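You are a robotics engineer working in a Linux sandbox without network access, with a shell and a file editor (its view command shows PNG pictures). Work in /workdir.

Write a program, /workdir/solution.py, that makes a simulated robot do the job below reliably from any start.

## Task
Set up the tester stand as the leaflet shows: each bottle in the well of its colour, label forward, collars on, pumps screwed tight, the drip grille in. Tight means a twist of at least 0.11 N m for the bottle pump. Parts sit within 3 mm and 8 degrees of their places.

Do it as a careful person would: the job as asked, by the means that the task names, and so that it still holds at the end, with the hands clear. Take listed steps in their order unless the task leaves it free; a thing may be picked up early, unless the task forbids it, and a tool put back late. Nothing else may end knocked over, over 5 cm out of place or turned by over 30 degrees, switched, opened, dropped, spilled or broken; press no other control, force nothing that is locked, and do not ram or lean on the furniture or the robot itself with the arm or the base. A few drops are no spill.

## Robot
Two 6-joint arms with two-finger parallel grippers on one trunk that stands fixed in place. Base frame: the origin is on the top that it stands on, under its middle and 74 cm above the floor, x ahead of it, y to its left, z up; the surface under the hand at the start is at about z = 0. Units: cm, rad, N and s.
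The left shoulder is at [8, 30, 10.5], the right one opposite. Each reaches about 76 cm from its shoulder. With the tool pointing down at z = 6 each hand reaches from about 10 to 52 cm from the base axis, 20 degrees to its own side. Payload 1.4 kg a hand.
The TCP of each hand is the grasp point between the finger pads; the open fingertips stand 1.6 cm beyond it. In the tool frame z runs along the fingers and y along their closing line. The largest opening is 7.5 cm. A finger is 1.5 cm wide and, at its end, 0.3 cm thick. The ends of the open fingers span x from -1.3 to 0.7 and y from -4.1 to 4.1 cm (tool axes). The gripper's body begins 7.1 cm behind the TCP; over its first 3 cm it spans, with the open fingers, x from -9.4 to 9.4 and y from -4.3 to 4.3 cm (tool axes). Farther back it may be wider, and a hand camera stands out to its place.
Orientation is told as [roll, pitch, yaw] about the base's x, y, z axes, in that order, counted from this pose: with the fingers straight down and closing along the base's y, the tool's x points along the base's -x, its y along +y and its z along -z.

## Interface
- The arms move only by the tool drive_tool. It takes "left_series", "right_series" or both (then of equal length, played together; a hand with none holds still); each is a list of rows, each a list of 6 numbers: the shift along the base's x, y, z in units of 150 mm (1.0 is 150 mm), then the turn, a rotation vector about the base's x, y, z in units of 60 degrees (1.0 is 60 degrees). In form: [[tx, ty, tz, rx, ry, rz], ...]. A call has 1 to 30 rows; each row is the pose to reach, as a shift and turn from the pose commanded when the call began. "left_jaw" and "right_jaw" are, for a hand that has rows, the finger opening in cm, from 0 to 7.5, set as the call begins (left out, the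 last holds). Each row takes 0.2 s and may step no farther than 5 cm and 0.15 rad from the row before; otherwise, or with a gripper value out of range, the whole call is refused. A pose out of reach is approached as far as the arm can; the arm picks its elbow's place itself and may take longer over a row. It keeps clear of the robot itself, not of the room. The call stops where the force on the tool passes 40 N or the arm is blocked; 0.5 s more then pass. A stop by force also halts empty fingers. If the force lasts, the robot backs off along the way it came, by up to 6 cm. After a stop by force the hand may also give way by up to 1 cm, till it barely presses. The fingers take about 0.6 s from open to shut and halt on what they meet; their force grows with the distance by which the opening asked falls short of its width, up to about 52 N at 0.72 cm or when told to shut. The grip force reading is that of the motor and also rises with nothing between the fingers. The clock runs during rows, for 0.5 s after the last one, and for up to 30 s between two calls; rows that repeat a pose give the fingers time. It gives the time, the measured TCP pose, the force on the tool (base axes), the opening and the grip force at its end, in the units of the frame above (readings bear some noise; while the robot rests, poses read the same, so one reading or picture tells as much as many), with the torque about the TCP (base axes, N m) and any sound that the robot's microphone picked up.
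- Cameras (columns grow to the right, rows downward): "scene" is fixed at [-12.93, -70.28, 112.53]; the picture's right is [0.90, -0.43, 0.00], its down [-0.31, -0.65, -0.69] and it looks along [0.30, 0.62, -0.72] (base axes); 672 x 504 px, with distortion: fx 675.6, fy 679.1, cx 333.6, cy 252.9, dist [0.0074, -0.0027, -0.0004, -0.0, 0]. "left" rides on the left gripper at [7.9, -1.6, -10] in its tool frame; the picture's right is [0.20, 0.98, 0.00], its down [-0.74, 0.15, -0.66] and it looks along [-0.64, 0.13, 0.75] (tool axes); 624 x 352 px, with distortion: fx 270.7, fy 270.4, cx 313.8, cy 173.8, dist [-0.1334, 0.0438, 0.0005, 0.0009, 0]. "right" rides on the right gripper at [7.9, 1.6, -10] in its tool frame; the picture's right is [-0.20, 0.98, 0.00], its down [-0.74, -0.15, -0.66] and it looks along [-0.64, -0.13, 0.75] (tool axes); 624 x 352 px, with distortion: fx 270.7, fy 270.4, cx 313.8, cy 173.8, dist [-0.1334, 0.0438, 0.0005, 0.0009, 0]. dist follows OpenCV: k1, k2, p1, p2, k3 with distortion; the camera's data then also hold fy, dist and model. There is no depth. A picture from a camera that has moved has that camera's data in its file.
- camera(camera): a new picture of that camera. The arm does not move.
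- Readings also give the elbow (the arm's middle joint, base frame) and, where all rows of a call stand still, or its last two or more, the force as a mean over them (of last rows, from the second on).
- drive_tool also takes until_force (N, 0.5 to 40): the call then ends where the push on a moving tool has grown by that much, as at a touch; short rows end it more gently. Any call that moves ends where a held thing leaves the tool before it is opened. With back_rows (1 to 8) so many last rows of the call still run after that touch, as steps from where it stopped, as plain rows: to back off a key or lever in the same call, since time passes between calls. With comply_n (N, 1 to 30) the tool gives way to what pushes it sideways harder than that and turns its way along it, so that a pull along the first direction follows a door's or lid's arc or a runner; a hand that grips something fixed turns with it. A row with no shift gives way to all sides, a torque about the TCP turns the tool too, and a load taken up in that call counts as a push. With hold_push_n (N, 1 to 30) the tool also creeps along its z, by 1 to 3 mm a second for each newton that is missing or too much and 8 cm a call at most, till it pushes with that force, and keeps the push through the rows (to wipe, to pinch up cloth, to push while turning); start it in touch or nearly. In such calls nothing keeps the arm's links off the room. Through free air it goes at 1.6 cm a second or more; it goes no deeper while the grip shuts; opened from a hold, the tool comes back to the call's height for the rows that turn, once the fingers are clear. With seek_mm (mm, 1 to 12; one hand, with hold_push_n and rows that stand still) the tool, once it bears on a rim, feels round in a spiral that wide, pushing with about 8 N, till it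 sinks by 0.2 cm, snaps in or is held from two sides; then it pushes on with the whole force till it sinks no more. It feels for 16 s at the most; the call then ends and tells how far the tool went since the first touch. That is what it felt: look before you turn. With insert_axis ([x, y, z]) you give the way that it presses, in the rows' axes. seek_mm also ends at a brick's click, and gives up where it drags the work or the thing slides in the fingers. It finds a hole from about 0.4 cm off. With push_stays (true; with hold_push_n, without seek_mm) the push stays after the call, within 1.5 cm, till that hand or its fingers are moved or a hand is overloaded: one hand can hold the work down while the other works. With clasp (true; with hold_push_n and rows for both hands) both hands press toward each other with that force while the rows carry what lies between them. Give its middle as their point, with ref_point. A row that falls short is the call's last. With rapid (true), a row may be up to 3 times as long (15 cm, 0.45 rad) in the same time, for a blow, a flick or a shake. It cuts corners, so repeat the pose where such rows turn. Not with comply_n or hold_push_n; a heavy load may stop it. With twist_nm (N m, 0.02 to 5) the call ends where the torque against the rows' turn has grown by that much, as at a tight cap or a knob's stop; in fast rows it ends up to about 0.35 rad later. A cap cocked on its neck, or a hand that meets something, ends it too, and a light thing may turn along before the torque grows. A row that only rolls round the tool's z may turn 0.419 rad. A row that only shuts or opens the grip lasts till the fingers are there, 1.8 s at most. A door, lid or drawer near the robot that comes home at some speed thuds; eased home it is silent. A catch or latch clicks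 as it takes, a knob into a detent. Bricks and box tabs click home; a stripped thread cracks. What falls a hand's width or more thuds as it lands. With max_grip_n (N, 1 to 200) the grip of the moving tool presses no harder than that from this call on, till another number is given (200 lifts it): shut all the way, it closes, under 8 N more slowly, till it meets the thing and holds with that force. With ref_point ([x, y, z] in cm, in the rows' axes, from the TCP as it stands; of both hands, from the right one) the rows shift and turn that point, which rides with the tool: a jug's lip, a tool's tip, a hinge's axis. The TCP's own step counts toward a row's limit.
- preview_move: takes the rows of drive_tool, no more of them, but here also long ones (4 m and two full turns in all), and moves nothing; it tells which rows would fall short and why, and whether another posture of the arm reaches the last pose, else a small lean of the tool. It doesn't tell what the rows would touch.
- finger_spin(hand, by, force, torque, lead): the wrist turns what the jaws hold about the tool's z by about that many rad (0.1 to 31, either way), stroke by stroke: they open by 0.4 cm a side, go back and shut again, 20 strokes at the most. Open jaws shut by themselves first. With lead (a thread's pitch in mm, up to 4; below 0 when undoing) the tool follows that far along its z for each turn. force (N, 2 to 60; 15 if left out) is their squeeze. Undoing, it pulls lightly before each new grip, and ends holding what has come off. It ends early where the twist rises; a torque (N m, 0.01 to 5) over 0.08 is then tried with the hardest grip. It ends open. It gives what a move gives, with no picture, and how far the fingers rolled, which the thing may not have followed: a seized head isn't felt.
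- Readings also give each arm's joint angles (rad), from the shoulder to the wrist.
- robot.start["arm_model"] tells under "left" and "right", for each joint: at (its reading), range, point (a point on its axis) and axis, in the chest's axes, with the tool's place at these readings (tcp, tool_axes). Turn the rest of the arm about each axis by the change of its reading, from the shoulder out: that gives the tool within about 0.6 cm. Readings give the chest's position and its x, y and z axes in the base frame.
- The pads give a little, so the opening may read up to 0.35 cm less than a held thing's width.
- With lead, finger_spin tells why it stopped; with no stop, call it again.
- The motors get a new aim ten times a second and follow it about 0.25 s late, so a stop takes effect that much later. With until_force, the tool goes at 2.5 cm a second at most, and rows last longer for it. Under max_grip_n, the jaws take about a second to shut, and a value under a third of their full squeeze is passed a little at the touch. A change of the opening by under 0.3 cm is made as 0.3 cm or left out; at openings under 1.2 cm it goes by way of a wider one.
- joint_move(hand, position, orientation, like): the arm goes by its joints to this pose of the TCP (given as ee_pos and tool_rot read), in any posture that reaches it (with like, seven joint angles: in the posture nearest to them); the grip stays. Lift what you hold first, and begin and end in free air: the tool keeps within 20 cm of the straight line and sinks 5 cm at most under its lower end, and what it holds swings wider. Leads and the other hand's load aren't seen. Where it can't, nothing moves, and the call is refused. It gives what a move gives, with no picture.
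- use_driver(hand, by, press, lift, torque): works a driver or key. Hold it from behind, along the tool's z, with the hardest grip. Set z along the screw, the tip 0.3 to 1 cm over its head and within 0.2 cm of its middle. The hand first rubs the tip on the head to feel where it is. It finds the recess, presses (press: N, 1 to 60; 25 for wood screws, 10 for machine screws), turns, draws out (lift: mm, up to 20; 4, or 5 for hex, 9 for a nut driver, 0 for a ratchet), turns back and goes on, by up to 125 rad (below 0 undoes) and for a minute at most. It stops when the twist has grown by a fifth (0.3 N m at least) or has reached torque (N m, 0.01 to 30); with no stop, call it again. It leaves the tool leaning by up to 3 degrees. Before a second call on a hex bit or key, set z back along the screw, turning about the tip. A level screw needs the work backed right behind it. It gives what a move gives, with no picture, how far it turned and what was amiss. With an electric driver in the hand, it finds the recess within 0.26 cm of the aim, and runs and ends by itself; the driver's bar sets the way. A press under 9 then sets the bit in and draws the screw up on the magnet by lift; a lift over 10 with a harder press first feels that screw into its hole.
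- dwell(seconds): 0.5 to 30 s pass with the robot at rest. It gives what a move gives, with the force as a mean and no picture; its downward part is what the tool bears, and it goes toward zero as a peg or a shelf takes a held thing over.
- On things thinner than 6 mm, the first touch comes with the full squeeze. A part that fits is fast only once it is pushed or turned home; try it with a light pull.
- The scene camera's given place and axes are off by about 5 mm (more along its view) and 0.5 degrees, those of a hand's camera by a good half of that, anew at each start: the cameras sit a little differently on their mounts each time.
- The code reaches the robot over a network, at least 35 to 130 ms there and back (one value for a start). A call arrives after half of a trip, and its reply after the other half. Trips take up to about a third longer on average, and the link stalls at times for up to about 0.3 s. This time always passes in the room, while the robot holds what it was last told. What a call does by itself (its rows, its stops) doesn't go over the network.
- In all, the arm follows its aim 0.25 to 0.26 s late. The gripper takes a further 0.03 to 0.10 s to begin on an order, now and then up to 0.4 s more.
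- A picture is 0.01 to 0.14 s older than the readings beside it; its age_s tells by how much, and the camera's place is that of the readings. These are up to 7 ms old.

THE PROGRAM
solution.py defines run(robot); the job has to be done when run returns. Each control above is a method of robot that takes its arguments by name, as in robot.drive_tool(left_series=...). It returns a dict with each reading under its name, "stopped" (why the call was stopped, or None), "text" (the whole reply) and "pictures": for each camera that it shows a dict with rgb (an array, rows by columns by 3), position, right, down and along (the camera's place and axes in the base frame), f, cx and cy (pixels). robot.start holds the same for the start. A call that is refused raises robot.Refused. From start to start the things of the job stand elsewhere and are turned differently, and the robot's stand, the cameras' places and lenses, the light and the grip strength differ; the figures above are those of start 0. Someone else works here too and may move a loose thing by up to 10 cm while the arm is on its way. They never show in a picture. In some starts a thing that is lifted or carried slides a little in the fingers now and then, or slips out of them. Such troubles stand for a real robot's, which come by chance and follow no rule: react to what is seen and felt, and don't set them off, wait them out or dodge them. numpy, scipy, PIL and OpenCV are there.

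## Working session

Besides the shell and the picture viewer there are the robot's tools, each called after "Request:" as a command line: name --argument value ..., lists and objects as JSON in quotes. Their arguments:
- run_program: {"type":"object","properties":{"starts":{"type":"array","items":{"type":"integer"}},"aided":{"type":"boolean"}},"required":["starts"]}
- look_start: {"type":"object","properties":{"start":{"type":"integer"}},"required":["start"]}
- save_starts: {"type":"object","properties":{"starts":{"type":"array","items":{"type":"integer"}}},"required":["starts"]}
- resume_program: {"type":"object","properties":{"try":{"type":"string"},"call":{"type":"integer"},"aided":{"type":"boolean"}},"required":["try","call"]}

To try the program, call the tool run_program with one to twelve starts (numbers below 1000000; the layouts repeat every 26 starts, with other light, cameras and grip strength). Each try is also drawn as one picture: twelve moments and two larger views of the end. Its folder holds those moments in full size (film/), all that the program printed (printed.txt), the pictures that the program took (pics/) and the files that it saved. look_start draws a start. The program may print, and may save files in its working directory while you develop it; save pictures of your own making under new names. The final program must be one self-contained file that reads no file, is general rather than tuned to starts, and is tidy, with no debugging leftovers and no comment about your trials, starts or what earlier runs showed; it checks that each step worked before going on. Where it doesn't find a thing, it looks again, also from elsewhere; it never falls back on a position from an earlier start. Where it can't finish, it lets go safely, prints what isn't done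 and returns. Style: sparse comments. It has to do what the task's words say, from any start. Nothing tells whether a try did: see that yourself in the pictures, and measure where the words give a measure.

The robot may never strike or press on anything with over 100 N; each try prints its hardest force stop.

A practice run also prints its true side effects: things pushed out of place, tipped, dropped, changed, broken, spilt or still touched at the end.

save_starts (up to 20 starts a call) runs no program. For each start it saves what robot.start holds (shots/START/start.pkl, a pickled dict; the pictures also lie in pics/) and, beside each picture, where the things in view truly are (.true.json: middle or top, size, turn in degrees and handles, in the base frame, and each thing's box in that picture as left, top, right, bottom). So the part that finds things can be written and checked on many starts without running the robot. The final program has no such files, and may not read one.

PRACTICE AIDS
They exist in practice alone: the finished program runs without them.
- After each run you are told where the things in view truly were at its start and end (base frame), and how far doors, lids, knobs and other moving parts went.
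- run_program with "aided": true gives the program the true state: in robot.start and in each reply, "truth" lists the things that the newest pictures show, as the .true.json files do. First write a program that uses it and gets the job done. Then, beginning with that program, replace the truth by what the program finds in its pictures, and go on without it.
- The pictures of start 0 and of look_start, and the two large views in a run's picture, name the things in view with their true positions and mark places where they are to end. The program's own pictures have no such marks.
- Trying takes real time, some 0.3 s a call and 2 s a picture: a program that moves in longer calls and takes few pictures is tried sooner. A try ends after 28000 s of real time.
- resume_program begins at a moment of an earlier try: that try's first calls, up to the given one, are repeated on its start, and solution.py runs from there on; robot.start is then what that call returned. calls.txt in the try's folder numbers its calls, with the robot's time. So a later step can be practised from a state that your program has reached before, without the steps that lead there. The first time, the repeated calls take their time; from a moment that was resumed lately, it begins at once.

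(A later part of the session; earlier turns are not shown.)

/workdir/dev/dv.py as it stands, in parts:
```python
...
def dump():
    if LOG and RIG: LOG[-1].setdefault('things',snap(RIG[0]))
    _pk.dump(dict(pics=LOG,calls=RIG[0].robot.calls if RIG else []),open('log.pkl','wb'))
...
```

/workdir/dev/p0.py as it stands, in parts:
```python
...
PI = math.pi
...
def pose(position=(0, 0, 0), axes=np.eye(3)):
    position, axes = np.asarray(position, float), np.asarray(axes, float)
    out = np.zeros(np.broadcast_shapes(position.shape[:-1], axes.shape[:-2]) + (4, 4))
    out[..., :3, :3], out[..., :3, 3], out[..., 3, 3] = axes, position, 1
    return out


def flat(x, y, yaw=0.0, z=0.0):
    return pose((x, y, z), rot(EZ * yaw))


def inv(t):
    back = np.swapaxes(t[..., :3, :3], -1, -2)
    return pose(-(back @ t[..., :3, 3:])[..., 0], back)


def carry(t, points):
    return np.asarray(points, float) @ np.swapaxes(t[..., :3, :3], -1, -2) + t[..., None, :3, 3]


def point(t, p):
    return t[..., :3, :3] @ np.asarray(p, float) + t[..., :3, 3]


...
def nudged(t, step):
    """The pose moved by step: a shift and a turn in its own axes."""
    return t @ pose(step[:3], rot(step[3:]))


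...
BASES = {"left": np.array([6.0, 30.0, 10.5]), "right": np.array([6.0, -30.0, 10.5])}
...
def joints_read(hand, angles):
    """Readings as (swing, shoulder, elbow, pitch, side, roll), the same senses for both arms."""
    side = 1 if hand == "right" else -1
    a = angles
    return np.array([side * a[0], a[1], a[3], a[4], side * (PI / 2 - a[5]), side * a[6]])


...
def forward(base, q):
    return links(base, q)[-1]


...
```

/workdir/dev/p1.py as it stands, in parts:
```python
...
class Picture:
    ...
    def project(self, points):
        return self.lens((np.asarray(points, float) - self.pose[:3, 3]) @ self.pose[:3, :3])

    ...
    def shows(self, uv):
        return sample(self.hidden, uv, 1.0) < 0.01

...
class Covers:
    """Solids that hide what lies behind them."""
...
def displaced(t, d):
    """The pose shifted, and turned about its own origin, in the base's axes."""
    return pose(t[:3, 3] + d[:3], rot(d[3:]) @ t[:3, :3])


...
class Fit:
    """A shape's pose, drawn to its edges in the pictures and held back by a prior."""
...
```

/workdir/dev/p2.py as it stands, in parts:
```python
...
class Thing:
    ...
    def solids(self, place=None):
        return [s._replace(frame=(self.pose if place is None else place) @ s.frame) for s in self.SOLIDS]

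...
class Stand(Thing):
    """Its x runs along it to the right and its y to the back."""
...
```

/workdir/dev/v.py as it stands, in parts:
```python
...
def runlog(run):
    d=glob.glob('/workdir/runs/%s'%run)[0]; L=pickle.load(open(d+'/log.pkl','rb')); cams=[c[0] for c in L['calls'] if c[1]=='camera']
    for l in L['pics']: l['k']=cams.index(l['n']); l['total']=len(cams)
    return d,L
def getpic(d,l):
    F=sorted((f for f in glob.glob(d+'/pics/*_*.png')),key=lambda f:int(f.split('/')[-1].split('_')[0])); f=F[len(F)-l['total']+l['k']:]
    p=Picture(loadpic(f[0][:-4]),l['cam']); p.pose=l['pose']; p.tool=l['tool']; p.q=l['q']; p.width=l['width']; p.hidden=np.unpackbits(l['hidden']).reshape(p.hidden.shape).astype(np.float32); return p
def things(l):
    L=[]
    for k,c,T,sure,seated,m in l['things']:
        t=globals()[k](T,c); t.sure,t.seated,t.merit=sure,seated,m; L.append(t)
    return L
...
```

Request:
run_program --starts '[2001,2027,2021,2025,2012,2014,2019,2015]' --aided true

```text
start 2001: the program ran to its end; ended at 549 s after 364 calls; force stops 1, the hardest at 46 N; side effects: ts pump is still touched; picture: runs/037_start2001/film.png
truly, at the start (base frame, cm): blue tester bottle middle [38.1, 55.3, 5.7], turned -176.0 degrees; tester collar middle [21.1, 26.1, 0.5], turned 59.0 degrees; orange tester bottle middle [54.9, 50.4, 5.7], turned 167.0 degrees; tester collar middle [47.3, 36.2, 0.5], turned 162.0 degrees; green tester bottle middle [37.2, 62.3, 5.7], turned 148.0 degrees; tester collar middle [18.5, -5.0, 0.5], turned -103.0 degrees; pink tester bottle middle [48.1, 18.1, 5.7], turned 157.0 degrees; tester collar middle [20.8, 16.6, 0.5], turned -60.0 degrees; drip grille middle [11.6, 54.5, 0.7], turned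 66.0 degrees; bottle pump middle [38.7, -1.4, 2.2], turned 31.0 degrees; bottle pump middle [21.9, 14.7, 1.5], turned 18.0 degrees; bottle pump middle [24.3, 7.8, 1.5], turned 38.0 degrees; bottle pump middle [27.1, -22.6, 1.5], turned -147.0 degrees; leaflet middle [63.9, 17.8, 13.3], turned -93.0 degrees
truly, at the end (base frame, cm): blue tester bottle middle [36.6, 35.3, 6.5], turned -90.0 degrees; tester collar middle [36.5, 10.7, 10.3], turned -45.0 degrees; orange tester bottle middle [36.0, 27.9, 7.1], turned -90.0 degrees; tester collar middle [36.6, 18.9, 10.3], turned 103.0 degrees; green tester bottle middle [36.5, 18.9, 6.5], turned -90.0 degrees; tester collar middle [35.6, 28.6, 10.8], turned -19.0 degrees; pink tester bottle middle [36.5, 10.7, 6.5], turned -90.0 degrees; tester collar middle [36.5, 35.3, 10.3], turned 31.0 degrees; drip grille middle [30.2, 23.0, 3.3], turned 90.0 degrees; bottle pump middle [38.7, -1.4, 2.2], turned 31.0 degrees; bottle pump middle [24.3, 7.8, 1.5], turned 38.0 degrees; bottle pump middle [34.9, 32.8, 14.5], turned -166.0 degrees; leaflet middle [63.9, 17.8, 13.3], turned -93.0 degrees
Not done: 4 pump(s) not in place troubles 49 crash 0 t 549 wall 869 cpu 139

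start 2027: the program ran to its end; ended at 2632 s after 1543 calls; force stops 2, the hardest at 48 N; side effects: none; picture: runs/037_start2027/film.png
truly, at the start (base frame, cm): blue tester bottle middle [38.1, 55.3, 5.7], turned -176.0 degrees; tester collar middle [21.1, 26.1, 0.5], turned 59.0 degrees; orange tester bottle middle [54.9, 50.4, 5.7], turned 167.0 degrees; tester collar middle [47.3, 36.2, 0.5], turned 162.0 degrees; tester collar middle [18.5, -5.0, 0.5], turned -103.0 degrees; pink tester bottle middle [48.1, 18.1, 5.7], turned 157.0 degrees; tester collar middle [20.8, 16.6, 0.5], turned -60.0 degrees; drip grille middle [11.6, 54.5, 0.7], turned 66.0 degrees; bottle pump middle [38.7, -1.4, 2.2], turned 31.0 degrees; bottle pump middle [21.9, 14.7, 1.5], turned 18.0 degrees; bottle pump middle [24.3, 7.8, 1.5], turned 38.0 degrees; bottle pump middle [27.1, -22.6, 1.5], turned -147.0 degrees; leaflet middle [63.9, 17.8, 13.3], turned -93.0 degrees
truly, at the end (base frame, cm): 
Not done: 1 pump(s) not in place troubles 39 crash 0 t 2632 wall 2663 cpu 386

start 2021: the program ran to its end; ended at 1138 s after 707 calls; force stops 0; side effects: none; picture: runs/037_start2021/film.png
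truly, at the start (base frame, cm): blue tester bottle middle [60.7, 24.9, 5.7], turned -84.0 degrees; tester collar middle [45.2, 17.6, 0.5], turned 62.0 degrees; tester collar middle [46.6, 0.3, 0.5], turned 73.0 degrees; green tester bottle middle [31.5, 19.6, 5.7], turned -44.0 degrees; tester collar middle [42.0, -28.8, 0.5], turned -134.0 degrees; pink tester bottle middle [46.0, 25.0, 5.7], turned 141.0 degrees; tester collar middle [18.5, -41.6, 0.5], turned -145.0 degrees; drip grille middle [21.7, 20.4, 0.7], turned 86.0 degrees; bottle pump middle [23.7, -11.2, 1.5], turned -169.0 degrees; bottle pump middle [19.9, -18.6, 1.5], turned 135.0 degrees; bottle pump middle [16.2, -36.5, 1.5], turned 72.0 degrees; bottle pump middle [46.4, -30.5, 1.5], turned 1.0 degrees; leaflet middle [64.5, -7.0, 13.3], turned -88.0 degrees; sealed cotton pads carton middle [68.0, 47.0, 4.5], turned -89.0 degrees
truly, at the end (base frame, cm): orange tester bottle middle [36.5, -2.9, 6.5], turned -92.0 degrees; tester collar middle [36.5, -2.9, 10.3], turned 86.0 degrees; green tester bottle middle [36.5, -11.1, 6.5], turned -92.0 degrees; tester collar middle [36.5, -11.2, 10.3], turned -60.0 degrees; pink tester bottle middle [36.5, -19.3, 6.5], turned -92.0 degrees; tester collar middle [36.5, -19.3, 10.3], turned -57.0 degrees; drip grille middle [30.2, -6.9, 3.3], turned 90.0 degrees; bottle pump middle [36.6, -2.2, 9.3], turned 170.0 degrees; bottle pump middle [36.6, -10.4, 9.3], turned 170.0 degrees; bottle pump middle [37.1, -18.8, 9.3], turned 128.0 degrees; bottle pump middle [36.6, 6.0, 9.3], turned 172.0 degrees
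The tester stand is set up. troubles 2 crash 0 t 1137 wall 1509 cpu 94

start 2025: the program ran to its end; ended at 1233 s after 731 calls; force stops 0; side effects: none; picture: runs/037_start2025/film.png
truly, at the start (base frame, cm): blue tester bottle middle [14.0, 18.7, 5.7], turned 23.0 degrees; tester collar middle [46.7, 16.8, 0.5], turned -89.0 degrees; orange tester bottle middle [33.7, 27.7, 5.7], turned 42.0 degrees; tester collar middle [49.9, -11.6, 0.5], turned -120.0 degrees; green tester bottle middle [44.8, 29.3, 5.7], turned -70.0 degrees; tester collar middle [40.3, -20.1, 0.5], turned 78.0 degrees; pink tester bottle middle [40.2, 45.7, 5.7], turned -112.0 degrees; tester collar middle [49.7, 1.9, 0.5], turned 148.0 degrees; drip grille middle [24.4, 31.3, 0.7], turned -95.0 degrees; bottle pump middle [22.0, 2.8, 1.5], turned 169.0 degrees; bottle pump middle [14.8, -12.7, 1.5], turned 42.0 degrees; bottle pump middle [18.6, -23.8, 1.5], turned 125.0 degrees; bottle pump middle [43.8, -9.2, 2.2], turned -7.0 degrees; leaflet middle [66.0, -0.7, 13.3], turned -92.0 degrees; sealed cotton pads carton middle [68.0, 57.0, 4.5], turned -89.0 degrees
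truly, at the end (base frame, cm): tester collar middle [36.5, 7.0, 10.3], turned -109.0 degrees; orange tester bottle middle [36.5, 7.1, 6.5], turned -92.0 degrees; tester collar middle [36.6, -9.2, 10.3], turned -78.0 degrees; green tester bottle middle [36.5, -1.1, 6.5], turned -92.0 degrees; tester collar middle [36.5, -1.1, 10.3], turned -61.0 degrees; pink tester bottle middle [36.5, -9.3, 6.5], turned -92.0 degrees; drip grille middle [30.2, 2.9, 3.3], turned 90.0 degrees; bottle pump middle [36.4, 7.8, 9.3], turned -173.0 degrees; bottle pump middle [37.2, 15.4, 9.3], turned 96.0 degrees; bottle pump middle [37.1, -8.9, 9.3], turned 125.0 degrees; bottle pump middle [36.0, -0.6, 9.3], turned -134.0 degrees
The tester stand is set up. troubles 6 crash 0 t 1232 wall 1605 cpu 129

start 2012: the program ran to its end; ended at 1682 s after 925 calls; force stops 0; side effects: none; picture: runs/037_start2012/film.png
truly, at the start (base frame, cm): blue tester bottle middle [50.1, 31.3, 5.7], turned -146.0 degrees; tester collar middle [30.4, 47.3, 0.5], turned -12.0 degrees; orange tester bottle middle [50.9, 52.4, 5.7], turned 79.0 degrees; tester collar middle [13.7, 10.7, 0.5], turned 0.0 degrees; green tester bottle middle [30.2, 34.5, 5.7], turned -65.0 degrees; tester collar middle [43.6, -5.9, 0.5], turned -47.0 degrees; pink tester bottle middle [43.0, 0.9, 5.7], turned 81.0 degrees; tester collar middle [41.1, -12.3, 0.5], turned -89.0 degrees; drip grille middle [17.6, 39.2, 0.7], turned 79.0 degrees; bottle pump middle [15.8, -20.4, 1.5], turned -10.0 degrees; bottle pump middle [36.2, -21.5, 1.5], turned -14.0 degrees; bottle pump middle [22.2, -7.6, 1.5], turned 17.0 degrees; bottle pump middle [31.3, -12.5, 1.5], turned 73.0 degrees; leaflet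 middle [59.1, -5.5, 13.3], turned -94.0 degrees; sealed cotton pads carton middle [63.0, 62.0, 4.5], turned -89.0 degrees
truly, at the end (base frame, cm): blue tester bottle middle [31.5, 20.3, 6.5], turned -92.0 degrees; tester collar middle [31.6, 3.9, 10.3], turned -164.0 degrees; orange tester bottle middle [31.5, 12.1, 6.5], turned 88.0 degrees; tester collar middle [31.6, 12.1, 10.3], turned -51.0 degrees; green tester bottle middle [31.5, 3.9, 6.5], turned -92.0 degrees; tester collar middle [31.5, 20.3, 10.3], turned -47.0 degrees; pink tester bottle middle [31.5, -4.3, 6.5], turned -92.0 degrees; tester collar middle [31.5, -4.3, 10.3], turned -24.0 degrees; drip grille middle [25.2, 8.0, 3.3], turned -90.0 degrees; bottle pump middle [31.4, 4.6, 9.3], turned -173.0 degrees; bottle pump middle [31.6, 21.0, 9.3], turned 172.0 degrees; bottle pump middle [32.0, -3.8, 9.3], turned 140.0 degrees; bottle pump middle [31.4, 12.8, 9.3], turned -176.0 degrees; detangler middle [12.5, -85.5, 4.0], turned -80.0 degrees; sealed cotton pads carton middle [63.0, 62.0, 4.5], turned -89.0 degrees
The tester stand is set up. troubles 10 crash 0 t 1682 wall 1840 cpu 242

start 2014: the program ran to its end; ended at 1415 s after 903 calls; force stops 0; side effects: none; picture: runs/037_start2014/film.png
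truly, at the start (base frame, cm): blue tester bottle middle [26.3, 9.1, 5.7], turned 9.0 degrees; tester collar middle [46.7, -5.6, 0.5], turned -132.0 degrees; orange tester bottle middle [34.1, 16.1, 5.7], turned -2.0 degrees; tester collar middle [15.5, 8.5, 0.5], turned 62.0 degrees; green tester bottle middle [43.9, 13.7, 5.7], turned -153.0 degrees; tester collar middle [12.8, -52.6, 0.5], turned -56.0 degrees; pink tester bottle middle [14.5, 0.1, 5.7], turned 177.0 degrees; tester collar middle [12.8, -23.3, 0.5], turned 149.0 degrees; drip grille middle [28.8, 36.7, 0.7], turned 64.0 degrees; bottle pump middle [46.9, -28.5, 1.5], turned 163.0 degrees; bottle pump middle [37.5, -32.5, 1.9], turned 101.0 degrees; bottle pump middle [23.0, -27.1, 1.5], turned 153.0 degrees; bottle pump middle [44.6, -36.3, 1.6], turned -138.0 degrees; leaflet middle [65.9, -22.5, 13.3], turned -89.0 degrees; sealed cotton pads carton middle [68.0, 42.0, 4.5], turned -89.0 degrees
truly, at the end (base frame, cm): blue tester bottle middle [36.5, 0.3, 6.5], turned -92.0 degrees; tester collar middle [36.6, -24.2, 10.3], turned 147.0 degrees; orange tester bottle middle [36.5, -7.9, 6.5], turned -92.0 degrees; tester collar middle [36.5, 0.3, 10.3], turned 17.0 degrees; green tester bottle middle [36.5, -16.1, 6.5], turned -92.0 degrees; tester collar middle [36.5, -7.9, 10.3], turned 136.0 degrees; pink tester bottle middle [36.5, -24.3, 6.5], turned -92.0 degrees; tester collar middle [36.5, -16.0, 10.3], turned 27.0 degrees; drip grille middle [30.3, -12.1, 3.3], turned -90.0 degrees; bottle pump middle [36.8, -7.2, 9.3], turned 156.0 degrees; bottle pump middle [37.1, -23.9, 9.3], turned 124.0 degrees; bottle pump middle [36.5, 1.0, 9.3], turned 176.0 degrees; bottle pump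 middle [37.0, -15.5, 9.3], turned 139.0 degrees
The tester stand is set up. troubles 9 crash 0 t 1415 wall 1692 cpu 147

start 2019: the program ran to its end; ended at 1171 s after 726 calls; force stops 1, the hardest at 40 N; side effects: none; picture: runs/037_start2019/film.png
truly, at the start (base frame, cm): blue tester bottle middle [47.5, 3.2, 5.7], turned 152.0 degrees; tester collar middle [43.6, -26.8, 0.5], turned -59.0 degrees; tester collar middle [46.1, -35.2, 0.5], turned 109.0 degrees; green tester bottle middle [31.3, 10.3, 5.7], turned 39.0 degrees; tester collar middle [46.5, -41.2, 0.5], turned 18.0 degrees; pink tester bottle middle [12.5, -13.7, 5.7], turned 4.0 degrees; tester collar middle [6.9, -62.6, 0.5], turned 143.0 degrees; drip grille middle [21.0, 4.9, 0.7], turned -87.0 degrees; bottle pump middle [20.6, -37.0, 1.5], turned 142.0 degrees; bottle pump middle [23.5, -46.3, 1.5], turned 162.0 degrees; bottle pump middle [39.9, -51.2, 1.5], turned -133.0 degrees; bottle pump middle [20.9, -62.4, 1.5], turned -43.0 degrees; leaflet middle [62.8, -25.8, 13.3], turned -90.0 degrees; sealed cotton pads carton middle [68.0, 27.0, 4.5], turned -89.0 degrees; sealed tint gloves carton middle [68.0, 55.0, 4.5], turned -82.0 degrees; small mirror middle [45.5, 67.8, 4.7], turned -110.0 degrees
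truly, at the end (base frame, cm): blue tester bottle middle [36.5, -14.7, 6.5], turned -92.0 degrees; tester collar middle [36.5, -14.7, 10.3], turned -91.0 degrees; orange tester bottle middle [36.5, -22.9, 6.5], turned -89.0 degrees; tester collar middle [36.5, -22.9, 10.3], turned -175.0 degrees; green tester bottle middle [36.5, -31.1, 6.5], turned -92.0 degrees; tester collar middle [36.5, -31.1, 10.3], turned 74.0 degrees; pink tester bottle middle [36.5, -39.3, 6.5], turned -92.0 degrees; tester collar middle [36.5, -39.3, 10.3], turned -129.0 degrees; drip grille middle [30.2, -27.0, 3.3], turned -90.0 degrees; bottle pump middle [36.8, -14.1, 9.3], turned 153.0 degrees; bottle pump middle [37.0, -22.5, 9.3], turned 131.0 degrees; bottle pump middle [36.6, -38.6, 9.3], turned 173.0 degrees; small mirror middle [45.5, 67.8, 4.7], turned -110.0 degrees; grooved post middle [47.0, 78.0, 5.2], turned -98.0 degrees
The tester stand is set up. troubles 2 crash 0 t 1170 wall 1585 cpu 114

start 2015: the program ran to its end; ended at 1778 s after 1066 calls; force stops 0; side effects: none; picture: runs/037_start2015/film.png
truly, at the start (base frame, cm): blue tester bottle middle [15.1, 18.5, 5.7], turned -103.0 degrees; tester collar middle [12.4, 8.6, 0.5], turned 168.0 degrees; orange tester bottle middle [27.2, -5.0, 5.7], turned 94.0 degrees; tester collar middle [41.2, 7.1, 0.5], turned -138.0 degrees; green tester bottle middle [20.9, -0.3, 5.7], turned 174.0 degrees; tester collar middle [46.4, -5.1, 0.5], turned -24.0 degrees; pink tester bottle middle [34.8, 17.0, 5.7], turned -167.0 degrees; tester collar middle [32.4, -34.7, 0.5], turned 123.0 degrees; drip grille middle [15.3, -23.6, 0.7], turned 133.0 degrees; bottle pump middle [37.7, -39.4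, 1.5], turned 65.0 degrees; bottle pump middle [54.4, 1.1, 2.2], turned -139.0 degrees; bottle pump middle [46.9, -30.7, 1.5], turned 25.0 degrees; sealed cotton pads carton middle [29.0, 46.0, 4.5], turned -44.0 degrees; leaflet middle [64.0, 5.3, 13.3], turned -49.0 degrees
truly, at the end (base frame, cm): blue tester bottle middle [36.2, -5.8, 6.5], turned -45.0 degrees; tester collar middle [36.3, -5.8, 10.3], turned 123.0 degrees; orange tester bottle middle [42.0, -11.6, 6.5], turned -46.0 degrees; tester collar middle [53.6, -23.2, 10.3], turned 169.0 degrees; green tester bottle middle [47.8, -17.4, 6.5], turned -46.0 degrees; tester collar middle [47.7, -17.4, 10.3], turned 63.0 degrees; pink tester bottle middle [53.6, -23.2, 6.5], turned -46.0 degrees; tester collar middle [42.0, -11.6, 10.3], turned 121.0 degrees; drip grille middle [40.4, -18.9, 3.3], turned -45.0 degrees; bottle pump middle [36.5, -5.2, 9.3], turned 157.0 degrees; bottle pump middle [41.5, -11.1, 9.3], turned -132.0 degrees; bottle pump middle [47.6, -16.7, 9.3], turned -158.0 degrees; bottle pump middle [53.5, -22.5, 9.3], turned -173.0 degrees; sealed cotton pads carton middle [29.0, 46.0, 4.5], turned -44.0 degrees
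The tester stand is set up. troubles 8 crash 0 t 1777 wall 2001 cpu 265
```

```bash
cd /workdir/dev; grep -n "PICK\|PUT\|TROUBLE" ../runs/037_start2001/out.txt | sed -n '18,34p' | cut -c1-170; echo; awk '/PUT pump/{f=1} f' ../runs/037_start2001/out.txt | head -40 | cut -c1-200; cat ../runs/037_start2001/out.txt | grep TROUBLE | sed 's/#[0-9]* //' | sort | uniq -c
```

```text
51:#233 PUT collar left cost 0.5 lean 19 open 5.9 FINAL t 367
56:#242 PICK collar left cost 4.6 lean 20 open 5.9 FINAL [21. 16.  0.] t 379
58:#250 PUT collar left cost 0.5 lean 19 open 5.8 FINAL t 390
63:#275 PICK collar left cost 4.7 lean 20 open 5.9 FINAL [21. 26.  0.] t 416
65:#283 PUT collar left cost 0.5 lean 19 open 5.8 FINAL t 425
70:#292 PICK collar left cost 4.9 lean 20 open 5.9 FINAL [48. 36. -0.] t 436
72:#300 PUT collar left cost 0.5 lean 20 open 5.8 FINAL t 447
77:#314 PICK pump right cost 8.8 lean -78 open 5.4 spot [ 34. -21.] [ 27. -22.   2.] t 462
80:#317 TROUBLE the pump is not seen where it was 
81:#317 PICK pump right cost 11.2 lean 89 open 4.1 FINAL [ 26. -21.   2.] t 474
83:#327 PUT pump right cost 1.2 lean 89 open 5.4 FINAL t 496
87:#343 TROUBLE the right arm was stopped: stopped in row 3 (right hand): the arm was blocked; the commanded pose is now the m 
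88:#343 PUT pump right cost 1.5 lean 89 open 5.4 FINAL t 518
92:#349 TROUBLE the right arm was stopped: stopped in row 5 (right hand): the arm was blocked; the commanded pose is now the m 
93:#349 PUT pump right cost 1.5 lean 89 open 5.4 FINAL t 527
99:#360 TROUBLE the right arm was stopped: stopped in row 3 (right hand): the arm was blocked; the commanded pose is now the m 
100:#360 PUT pump right cost 17.5 lean 89 open 4.1 spot [ 25. -16.] t 541

#327 PUT pump right cost 1.2 lean 89 open 5.4 FINAL t 496
#336   hover (0.11 0.19 0.11|0.4 -0.4 -0.0)  err (0.00 0.00 0.00|-0.0 0.0 -0.0)
#339   sink 4.8 True (-0.08 -0.07 3.81|0.7 1.6 0.2) [-0.5, 0.0, 0.7]
the right arm was stopped: stopped in row 3 (right hand): the arm was blocked; the commanded pose is now the measured one
#343 TROUBLE the right arm was stopped: stopped in row 3 (right hand): the arm was blocked; the commanded pose is now the m 
#343 PUT pump right cost 1.5 lean 89 open 5.4 FINAL t 518
#345   load False q 0.77 (0.00 0.00 0.00|0.0 0.0 0.0)
#347   load False q 0.77 (0.00 0.00 0.00|0.0 0.0 0.0)
the right arm was stopped: stopped in row 5 (right hand): the arm was blocked; the commanded pose is now the measured one
#349 TROUBLE the right arm was stopped: stopped in row 5 (right hand): the arm was blocked; the commanded pose is now the m 
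#349 PUT pump right cost 1.5 lean 89 open 5.4 FINAL t 527
#351   load False q 0.77 (0.00 0.00 0.00|0.0 0.0 0.0)
#353   load False q 0.77 (0.00 0.00 0.00|0.0 0.0 0.0)
#353   hover (-0.12 -0.13 0.32|-0.0 0.8 0.0)  err (0.00 0.00 -0.00|0.0 0.0 0.0)
#356   sink 4.8 True (-0.17 0.10 4.22|0.8 1.1 -0.3) [-1.7, 0.2, 0.0]
the right arm was stopped: stopped in row 3 (right hand): the arm was blocked; the commanded pose is now the measured one
#360 TROUBLE the right arm was stopped: stopped in row 3 (right hand): the arm was blocked; the commanded pose is now the m 
#360 PUT pump right cost 17.5 lean 89 open 4.1 spot [ 25. -16.] t 541
#362   load False q 0.77 (0.00 0.00 0.00|0.0 0.0 0.0)
the right arm can't reach so far
#362 TROUBLE the right arm can't reach so far 
#362 PUT pump right cost 13.1 lean 89 open 4.1 spot [ 25. -15.] t 545
the right arm was stopped: stopped in row 8 (right hand): the force on the tool passed its limit at 46 N (the readings are from after the stop); the commanded pose is now the measured one
#363 TROUBLE the right arm was stopped: stopped in row 8 (right hand): the force on the tool passed its limit at 46 N (the  
#364   load False q 1.00 (0.00 0.00 0.00|0.0 0.0 0.0)
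there is no place for the pump as it is held
#364 TROUBLE there is no place for the pump as it is held 
there is no place for the pump as it is held
#364 TROUBLE there is no place for the pump as it is held 
there is no place for the pump as it is held
#364 TROUBLE there is no place for the pump as it is held 
there is no place for the pump as it is held
#364 TROUBLE there is no place for the pump as it is held 
there is no place for the pump as it is held
#364 TROUBLE there is no place for the pump as it is held 
there is no place for the pump as it is held
#364 TROUBLE there is no place for the pump as it is held 
there is no place for the pump as it is held
#364 TROUBLE there is no place for the pump as it is held 
there is no place for the pump as it is held
      1 TROUBLE the pump is not seen where it was 
      1 TROUBLE the right arm can't reach so far 
      2 TROUBLE the right arm was stopped: stopped in row 3 (right hand): the arm was blocked; the commanded pose is now the m 
      1 TROUBLE the right arm was stopped: stopped in row 5 (right hand): the arm was blocked; the commanded pose is now the m 
      1 TROUBLE the right arm was stopped: stopped in row 8 (right hand): the force on the tool passed its limit at 46 N (the  
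     43 TROUBLE there is no place for the pump as it is held 
```

View /workdir/runs/037_start2001/film.png

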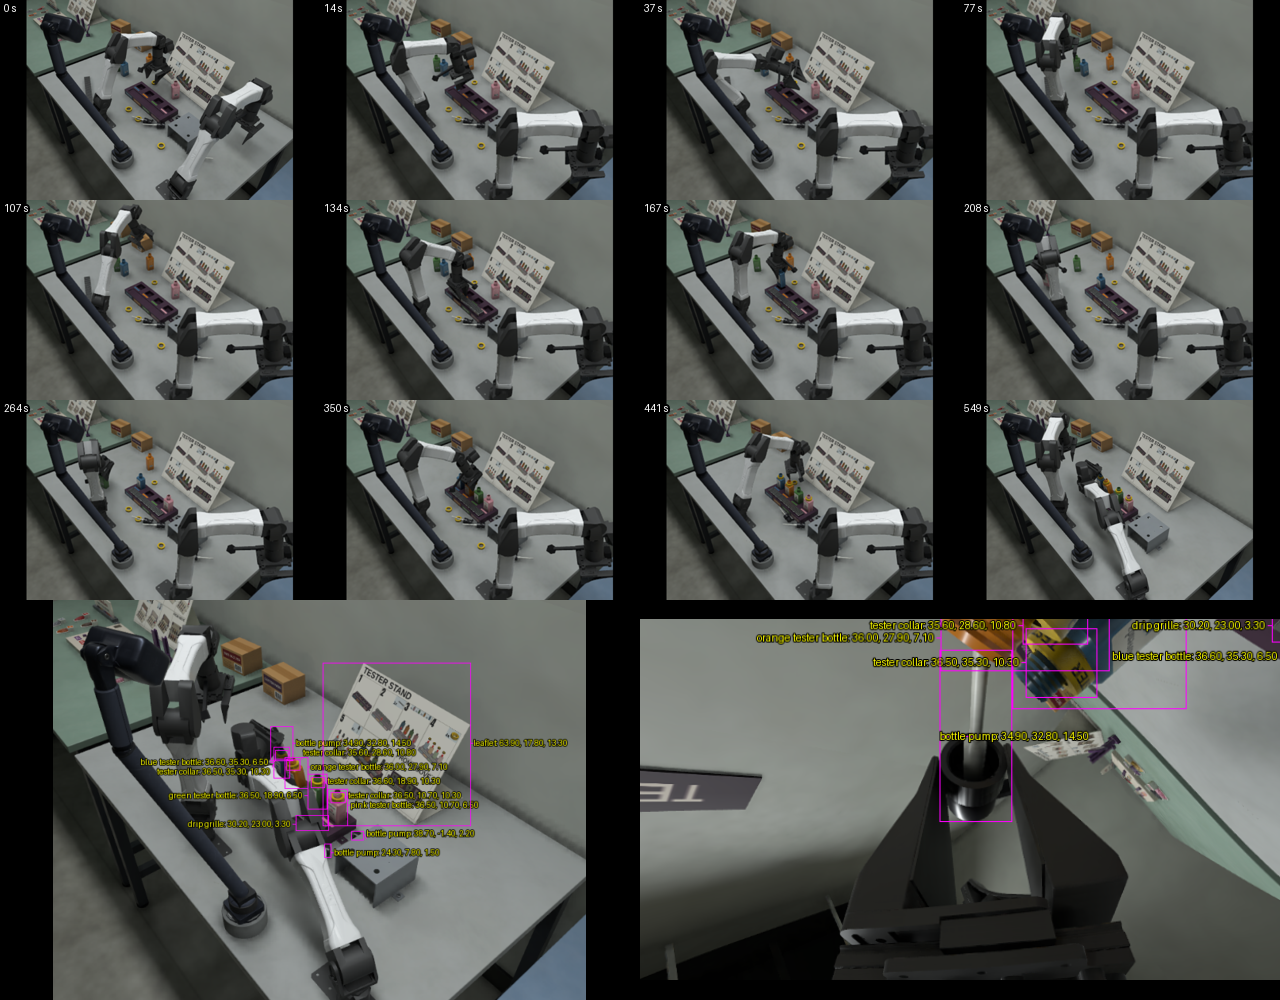

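```bash
cd /workdir/dev; cat > /tmp/t.py <<'EOF'
from v import *
np.set_printoptions(precision=3,suppress=True,linewidth=190)
d,L=runlog('037_start2001')
for l in L['pics']:
    if l['cam']=='right' and l['n']<350: print(l['n'],l['stand'],l['q'],l['x'][21:30],l['x'][-3:])
l=[l for l in L['pics'] if l['n']>=333][0]
for t in l['truth']:
    if 'pump' in t['name']: print(t['centre'],t['yaw'],t['tilt'])
print(things(l)[0].pose[:3,3], point(l['tool']@l['grip']['right'],(0,0,0)))
EOF
PYTHONPATH=.:$PYTHONPATH python /tmp/t.py; python v.py 037_start2001 0.8 329 333 336 341 345 353
```

```text
20 True [0.762 0.378 1.303 0.94  0.892 0.569] [ 0.007 -0.003  0.007  0.143  0.013 -0.086  0.014 -0.106 -0.028] [-0.361  0.825 -0.003]
22 True [ 0.998  0.444  1.151  0.805  0.109 -1.82 ] [ 0.003 -0.005  0.005  0.162  0.018 -0.095 -0.028 -0.056  0.169] [-0.293  0.885  0.001]
25 True [ 1.643  0.067  1.95   0.223 -1.046 -1.541] [-0.006  0.005  0.012  0.162  0.034 -0.122 -0.15  -0.099  0.36 ] [-0.303  1.048  0.011]
27 False [ 1.351  0.318  1.161  0.707 -0.344  1.59 ] [-0.006  0.005  0.012  0.162  0.034 -0.122 -0.15  -0.099  0.36 ] [-0.303  1.048  0.011]
29 True [ 1.032 -0.541  2.506 -0.026  0.195  1.943] [-0.002 -0.008  0.009  0.169  0.031 -0.11  -0.121  0.008  0.181] [-0.206  1.006  0.008]
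317 False [ 0.188 -0.149  2.163  1.013  0.087  1.052] [ 0.    -0.007  0.009  0.168  0.032 -0.111 -0.127  0.088  0.18 ] [-0.302  0.857  0.011]
319 False [ 0.81  -0.852  2.596  0.869 -0.059 -1.447] [ 0.    -0.007  0.009  0.168  0.032 -0.111 -0.127  0.088  0.18 ] [-0.302  0.857  0.011]
321 False [ 0.783 -0.809  2.693  0.733 -0.042 -1.488] [ 0.    -0.007  0.009  0.168  0.032 -0.111 -0.127  0.088  0.18 ] [-0.302  0.857  0.011]
327 False [ 0.771 -0.819  2.657  0.706 -0.047 -1.484] [ 0.    -0.007  0.009  0.168  0.032 -0.111 -0.127  0.088  0.18 ] [-0.302  0.857  0.011]
329 False [ 1.399  0.888  0.978 -0.431 -1.262  0.093] [ 0.    -0.007  0.009  0.168  0.032 -0.111 -0.127  0.088  0.18 ] [-0.302  0.857  0.011]
331 False [ 1.399  0.871  1.014 -0.56  -1.258  0.042] [ 0.    -0.007  0.009  0.168  0.032 -0.111 -0.127  0.088  0.18 ] [-0.302  0.857  0.011]
336 False [ 1.399  0.881  0.989 -0.469 -1.262  0.108] [ 0.    -0.007  0.009  0.168  0.032 -0.111 -0.127  0.088  0.18 ] [-0.302  0.857  0.011]
341 False [ 1.403  0.955  1.168 -0.72  -1.261  0.089] [ 0.    -0.007  0.009  0.168  0.032 -0.111 -0.127  0.088  0.18 ] [-0.302  0.857  0.011]
345 False [ 1.391  0.836  1.03  -0.497 -1.212  0.067] [ 0.    -0.007  0.009  0.168  0.032 -0.111 -0.127  0.088  0.18 ] [-0.302  0.857  0.011]
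347 False [ 1.394  0.879  1.081 -0.508 -1.214  0.089] [ 0.    -0.007  0.009  0.168  0.032 -0.111 -0.127  0.088  0.18 ] [-0.302  0.857  0.011]
[38.7, -1.4, 2.2] 31.0 93
[25.6, 16.5, 1.6] -18.0 94
[24.3, 7.8, 1.5] 38.0 93
[36.2, 27.8, 18.0] -160.0 1
[33.911 22.784  0.   ] [36.4   26.974 19.808]
```

View /tmp/a.png

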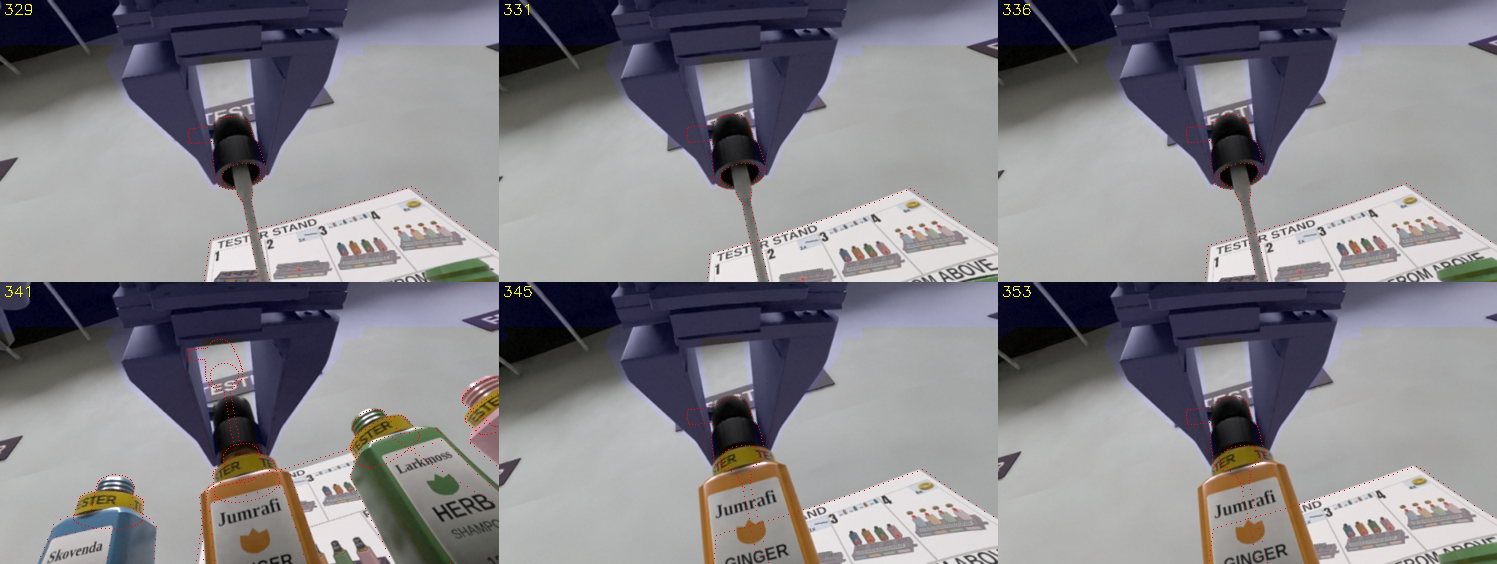

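```bash
cd /workdir/dev; cat > /tmp/c10.py <<'EOF'
from v import *
np.set_printoptions(precision=3,suppress=True,linewidth=190)
SP=flat(33.74,23,-PI/2); st=Stand(SP); rng=np.random.default_rng(0); S=[]
for name in ('037_start2027','037_start2001','036_start2001'):
    d,L=runlog(name); ls=[l for l in L['pics'] if l['cam']=='right']
    G=inv(forward(BASES['right'],ls[0]['q']))@getpic(d,ls[0]).given; M=nudged(G,ls[-1]['x'][15:21] if len(ls[-1]['x'])>33 else ls[-1]['x'][12:18]); n=0
    for l in ls:
        p=getpic(d,l); T=things(l); sp=T[0].pose; parts=[t for t in T if t.seated and isinstance(t,(Bottle,Collar))]
        cov=Covers([s for t in T[5:] if t.sure for s in t.solids()])
        if not p.shows(p.project(carry(sp,Stand.TAGS))).any(): continue
        best=None
        for k in range(5):
            f=Fit(st.draw,displaced(sp,rng.normal(size=6)*np.repeat([1,.02],3)*(k>0)),[p],(2,2,2,.06,.06,.06),(16,10,6,4,3,2,2),sp,cov)
            if best is None or f.support>best.support: best=f
            if best.quality>.8: break
        if best.quality>.65 and best.support>60: S.append((name,l['n'],l['q'],SP@inv(best.pose)@p.pose@inv(M),l['stand'],bool(l['grip']))); n+=1
    print(name,len(ls),n,ls[-1]['x'][21:30])
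pickle.dump(S,open('/tmp/S2.pkl','wb'))
EOF
time PYTHONPATH=.:$PYTHONPATH python /tmp/c10.py; grep TROUBLE ../runs/037_start2027/out.txt | cut -c1-120 | sed 's/TROUBLE//' | tr '\n' ';'
```

```text
037_start2027 100 8 [-0.001  0.009  0.017  0.139  0.031 -0.092  0.035 -0.024  0.023]
037_start2001 20 5 [ 0.    -0.007  0.009  0.168  0.032 -0.111 -0.127  0.088  0.18 ]
036_start2001 16 10 [ 0.131 -0.031 -0.164 -0.057 -0.186  0.687  0.004  0.003  0.   ]
#351  the right hand doesn't get to the pump ;#355  the pump is not seen where it was ;#365  the left hand doesn't get to the pump ;#421  the right arm was stopped: stopped in row 8 (right hand): the arm was blocked; the commanded pose is now th;#422  the right arm was stopped: stopped in row 2 (right hand): the arm was blocked; the commanded pose is now th;#423  the right arm was stopped: stopped in row 2 (right hand): the arm was blocked; the commanded pose is now th;#439  the pump is not seen where it was ;#473  the right arm was stopped: stopped in row 3 (right hand): the arm was blocked; the commanded pose is now th;#487  the right arm was stopped: stopped in row 3 (right hand): the arm was blocked; the commanded pose is now th;#491  the right arm was stopped: stopped in row 2 (right hand): the arm was blocked; the commanded pose is now th;#558  no pump can be taken ;#833  the right arm can't reach so far ;#877  the hand has no room to put the pump in as it is held ;#892  the right arm was stopped: stopped in row 8 (right hand): the arm was blocked; the commanded pose is now th;#903  the pump can't be taken as planned ;#940  the pump is not in its seat ;#983  no pump can be taken ;#1006  the left arm finds no free way ;#1007  the left arm finds no free way ;#1102  no pump can be taken ;#1111  the fingers closed to 0.0 cm on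 the pump ;#1170  the pump is not in its seat ;#1193  the left arm was stopped: stopped in row 16 (left hand): the force on the tool passed its limit at 48 N (t;#1194  the left arm was stopped: stopped in row 9 (left hand): the force on the tool passed its limit at 44 N (th;#1195  the left arm was stopped: stopped in row 10 (left hand): the arm was blocked (hand on something outside); ;#1196  the left arm was stopped: stopped in row 18 (left hand): the arm was blocked (hand on something outside); ;#1229  the pump is not in its seat ;#1256  no pump can be taken ;#1282  the pump is not in its seat ;#1299  the pump can't be taken as planned ;#1333  the right arm was stopped: stopped in row 3 (right hand): the arm was blocked; the commanded pose is now t;#1339  the right arm was stopped: stopped in row 2 (right hand): the arm was blocked; the commanded pose is now t;#1353  the right arm was stopped: stopped in row 8 (right hand): the arm was blocked; the commanded pose is now t;#1361  the right arm was stopped: stopped in row 2 (right hand): the arm was blocked; the commanded pose is now t;#1387  the left hand doesn't get to the pump ;#1399  the right arm was stopped: stopped in row 5 (right hand): the arm was blocked; the commanded pose is now t;#1451  the pump is not in its seat ;#1502  the pump has slid in the fingers ;#1542  the pump is not in its seat ;
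real	0m7.522s
user	0m7.547s
sys	0m0.088s
```

```bash
cd /workdir/dev; cat > /tmp/t.py <<'EOF'
from v import *
np.set_printoptions(precision=2,suppress=True,linewidth=190)
d,L=runlog('037_start2027'); C=L['calls']
for i,c in enumerate(C):
    if c[1]=='drive_tool' and c[3]['stopped'] and 'torque' not in c[3]['stopped'] and 'right' in c[3]['stopped']:
        o=c[3]; q=joints_read('right',o['right_joint angles']); print(c[0],q,np.array(o['right_ee_pos']),np.array(o['right_contact_force']),o['right_gripper_width'],o['stopped'][30:][:60] if i<0 else '')
print([c[3]['text'] for c in C if c[0]==421][0][:900])
EOF
PYTHONPATH=.:$PYTHONPATH python /tmp/t.py; awk '/^#3[3-9][0-9]|^#4[0-9][0-9] /' ../runs/037_start2027/out.txt | cut -c1-150 | head -70
```

```text
420 [ 1.1   0.32  1.87 -0.48 -0.14  0.12] [33.3  19.96 18.7 ] [-0.3 -0.7 -0.1] 3.0 
421 [ 1.1   0.25  1.66 -0.2  -0.13  0.12] [33.33 19.75 26.32] [-1.   0.7 -0.2] 3.0 
422 [ 1.1   0.25  1.66 -0.19 -0.11  0.12] [33.15 19.77 26.14] [ 0.6 -0.2 -1.3] 3.0 
423 [ 1.1   0.24  1.65 -0.19 -0.12  0.12] [33.12 19.72 26.35] [ 0.4 -0.1  0.3] 3.0 
472 [ 1.34  0.7   1.13 -0.22 -0.95  0.27] [32.54 27.62 25.05] [-0.1  0.  -0.6] 3.0 
486 [ 1.34  0.76  1.34 -0.46 -0.92  0.25] [32.42 27.94 16.75] [ 0.1  0.1 -1.1] 3.0 
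487 [ 1.34  0.76  1.34 -0.44 -0.91  0.26] [32.26 27.96 16.78] [ 1.2  0.3 -1.7] 3.0 
490 [ 1.34  0.72  1.12 -0.2  -0.93  0.26] [32.38 28.09 24.42] [ 0.6 -0.4 -2.1] 3.0 
491 [ 1.34  0.72  1.11 -0.14 -0.93  0.26] [32.33 27.8  23.7 ] [ 1.  -0.6 -1. ] 3.0 
891 [ 1.35  0.76  1.3  -0.45 -0.95  0.26] [32.34 28.02 18.2 ] [ 0.  -0.1  0.1] 3.0 
892 [ 1.35  0.71  1.1  -0.2  -0.95  0.26] [32.4  27.83 25.66] [-0.2 -0.7 -0.2] 3.0 
1332 [ 1.32  0.62  1.25 -0.3  -0.77  0.22] [32.35 27.86 26.11] [ 0.  -0.9 -0.5] 3.0 
1338 [ 1.31  0.64  1.26 -0.29 -0.76  0.22] [32.4  27.94 24.61] [-0.2 -0.6  0.3] 3.0 
1339 [ 1.31  0.63  1.22 -0.24 -0.76  0.22] [32.39 27.94 25.72] [-0.2  0.2 -0.6] 3.0 
1352 [ 1.31  0.7   1.45 -0.55 -0.76  0.23] [32.38 28.01 17.88] [-0.1 -0.4  0.4] 3.0 
1353 [ 1.31  0.62  1.26 -0.28 -0.76  0.23] [32.51 27.62 25.68] [-0.2  0.4 -0.3] 3.0 
1361 [ 1.41  0.45  2.51 -1.23  0.36 -1.75] [11.88 17.92  8.34] [-0.2  0.4 -0.7] 3.0 
1399 [ 1.75  0.49  1.34  1.   -0.37 -1.9 ] [ 7.26 18.75 13.29] [ 0.5 -0.4 -0.3] 5.4 
time: 638.2
left_ee_pos: [24.14, 47.57, 21.61]
left_tool_rot: [-0.037, -0.295, 0.792]
left_contact_force: [0.1, 0.5, 0.2]
left_ft_torque: [0.0, -0.02, 0.0]
left_gripper_width: 7.47
left_grip_force: 0.1
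left_joint angles: [-0.794, -0.117, 0.0, 1.557, 1.407, 1.534, 0.0]
left_elbow: [5.29, 29.21, 36.7]
right_ee_pos: [33.33, 19.75, 26.32]
right_tool_rot: [0.632, -1.405, 0.324]
right_contact_force: [-1.0, 0.7, -0.2]
right_ft_torque: [-0.01, -0.01, -0.01]
right_gripper_width: 3.0
right_grip_force: 41.3
right_joint angles: [1.1, 0.246, 0.0, 1.655, -0.195, 1.705, 0.117]
right_elbow: [9.81, -22.5, 36.1]
right joints allow a turn about the tool's z of: [1.92, -2.094]
chest position: [0.01, -0.0, 10.49]
chest axes: [[1.0, 0.0, 0.0], [0.0, 1.0, 0.0], [0.0, 0.0, 1.0]]
stops so far: 2
stopped in row 8 (right hand): the arm was blocked; the commanded pose is now the measured one
#332   held w 3.00 q 0.72 (-0.26 0.04 -0.00|-1.0 -1.0 0.4)
#332 PUT pump right cost 4.0 lean -79 open 5.4 spot [ 37. -23.] t 462
#334   doubt pump [22. 13.  2.]
#337   sink -0.7 True (-0.01 0.01 0.03|-0.3 0.2 -0.2) [2.5, -0.4, 8.6]
#341 PICK pump right cost 3.7 lean 82 open 5.4 FINAL [ 11. -14.   2.] t 476
#351 TROUBLE the right hand doesn't get to the pump 
#351 PICK pump left cost 6.4 lean 73 open 4.1 FINAL [25. 14.  2.] t 494
#355   doubt pump [25. 14.  2.]
#355 TROUBLE the pump is not seen where it was 
#355 PICK pump left cost 6.4 lean 82 open 5.4 FINAL [ 11. -13.   2.] t 511
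#365 TROUBLE the left hand doesn't get to the pump 
#365 PICK pump right cost 12.8 lean -90 open 5.4 spot [ 34. -22.] [ 11. -14.   2.] t 528
#376   held w 3.00 q 0.72 (-0.17 -0.00 0.01|-2.1 0.5 0.4)
#376 PUT pump right cost 4.0 lean -89 open 5.4 spot [ 33. -24.] t 554
#390   sink -0.7 False (0.48 0.99 0.24|1.3 -4.4 3.1) [0.5, 0.7, 0.7]
#394   doubt pump [ 10. -10.   2.]
#394   doubt pump [ 10. -10.   2.]
#399 PICK pump right cost 7.5 lean 73 open 5.4 FINAL [10. -9.  2.] t 597
#402   doubt pump [25.  7.  2.]
#410   held w 3.00 q 0.72 (-0.14 0.03 -0.05|1.3 0.1 -0.2)
#410 PUT pump right cost 0.3 lean 73 open 5.4 FINAL t 622
#414   hover (0.16 0.02 0.37|-0.8 -0.3 -0.0)  err (0.00 -0.00 -0.00|0.0 -0.0 -0.0)
#417   sink 4.8 True (0.09 -0.09 4.84|0.1 0.0 0.1) [-0.2, -0.5, 1.5]
#421 TROUBLE the right arm was stopped: stopped in row 8 (right hand): the arm was blocked; the commanded pose is now the m 
#421 PUT pump right cost 0.3 lean 73 open 5.4 FINAL t 638
#422 TROUBLE the right arm was stopped: stopped in row 2 (right hand): the arm was blocked; the commanded pose is now the m 
#422 PUT pump right cost 0.3 lean 73 open 5.4 FINAL t 640
#423 TROUBLE the right arm was stopped: stopped in row 2 (right hand): the arm was blocked; the commanded pose is now the m 
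#423 PUT pump right cost 11.8 lean 73 open 5.4 spot [35. 12.] t 642
#428   sink -0.7 True (0.02 -0.58 -0.02|-0.0 0.0 -0.8) [1.1, -0.2, 3.0]
#432   doubt pump [ 46. -12.   3.]
#432   doubt pump [ 46. -12.   3.]
#436 PICK pump right cost 19.7 lean -90 open 5.4 spot [ 36. -22.] [ 45. -12.   1.] t 665
#439   doubt pump [ 45. -12.   1.]
#439 TROUBLE the pump is not seen where it was 
#439 PICK pump right cost 22.1 lean -90 open 5.4 spot [ 33. -25.] [ 46. -12.   1.] t 681
#447   load True q 0.63 (-0.25 0.20 0.10|-3.1 3.7 2.0)
#447   held w 3.00 q 0.63 (-0.09 -0.12 0.45|-2.4 -1.6 4.5)
#447 PUT pump right cost 4.0 lean -85 open 5.4 spot [ 33. -23.] t 695
#453   sink -0.7 True (-0.23 0.15 0.32|-1.0 -0.4 0.8) [-1.9, -1.6, 13.3]
#457 PICK pump right cost 13.8 lean 82 open 5.4 FINAL [ 11. -10.   2.] t 710
#466   held w 3.00 q 0.80 (0.06 -0.00 0.12|-0.4 -0.5 -0.4)
#466 PUT pump right cost 0.5 lean 83 open 5.4 FINAL t 731
#473 TROUBLE the right arm was stopped: stopped in row 3 (right hand): the arm was blocked; the commanded pose is now the m 
#473 PUT pump right cost 0.5 lean 83 open 5.4 FINAL t 741
#480   hover (0.04 0.26 0.22|0.1 -0.3 0.0)  err (0.00 -0.00 -0.00|0.0 0.0 -0.0)
#483   sink 4.8 True (-0.03 0.15 3.43|0.9 1.3 0.1) [0.2, 0.4, 0.4]
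#487 TROUBLE the right arm was stopped: stopped in row 3 (right hand): the arm was blocked; the commanded pose is now the m 
#487 PUT pump right cost 0.5 lean 83 open 5.4 FINAL t 754
#489   load False q 0.78 (0.00 0.00 0.00|0.0 0.0 0.0)
#491 TROUBLE the right arm was stopped: stopped in row 2 (right hand): the arm was blocked; the commanded pose is now the m 
#491 PUT pump right cost 14.7 lean 83 open 5.4 spot [36. 19.] t 761
#493   load False q 0.78 (0.00 0.00 0.00|0.0 0.0 0.0)
#496   sink -0.7 True (0.12 -0.01 -0.04|0.2 0.9 -0.3) [-0.5, 0.6, 1.6]
```

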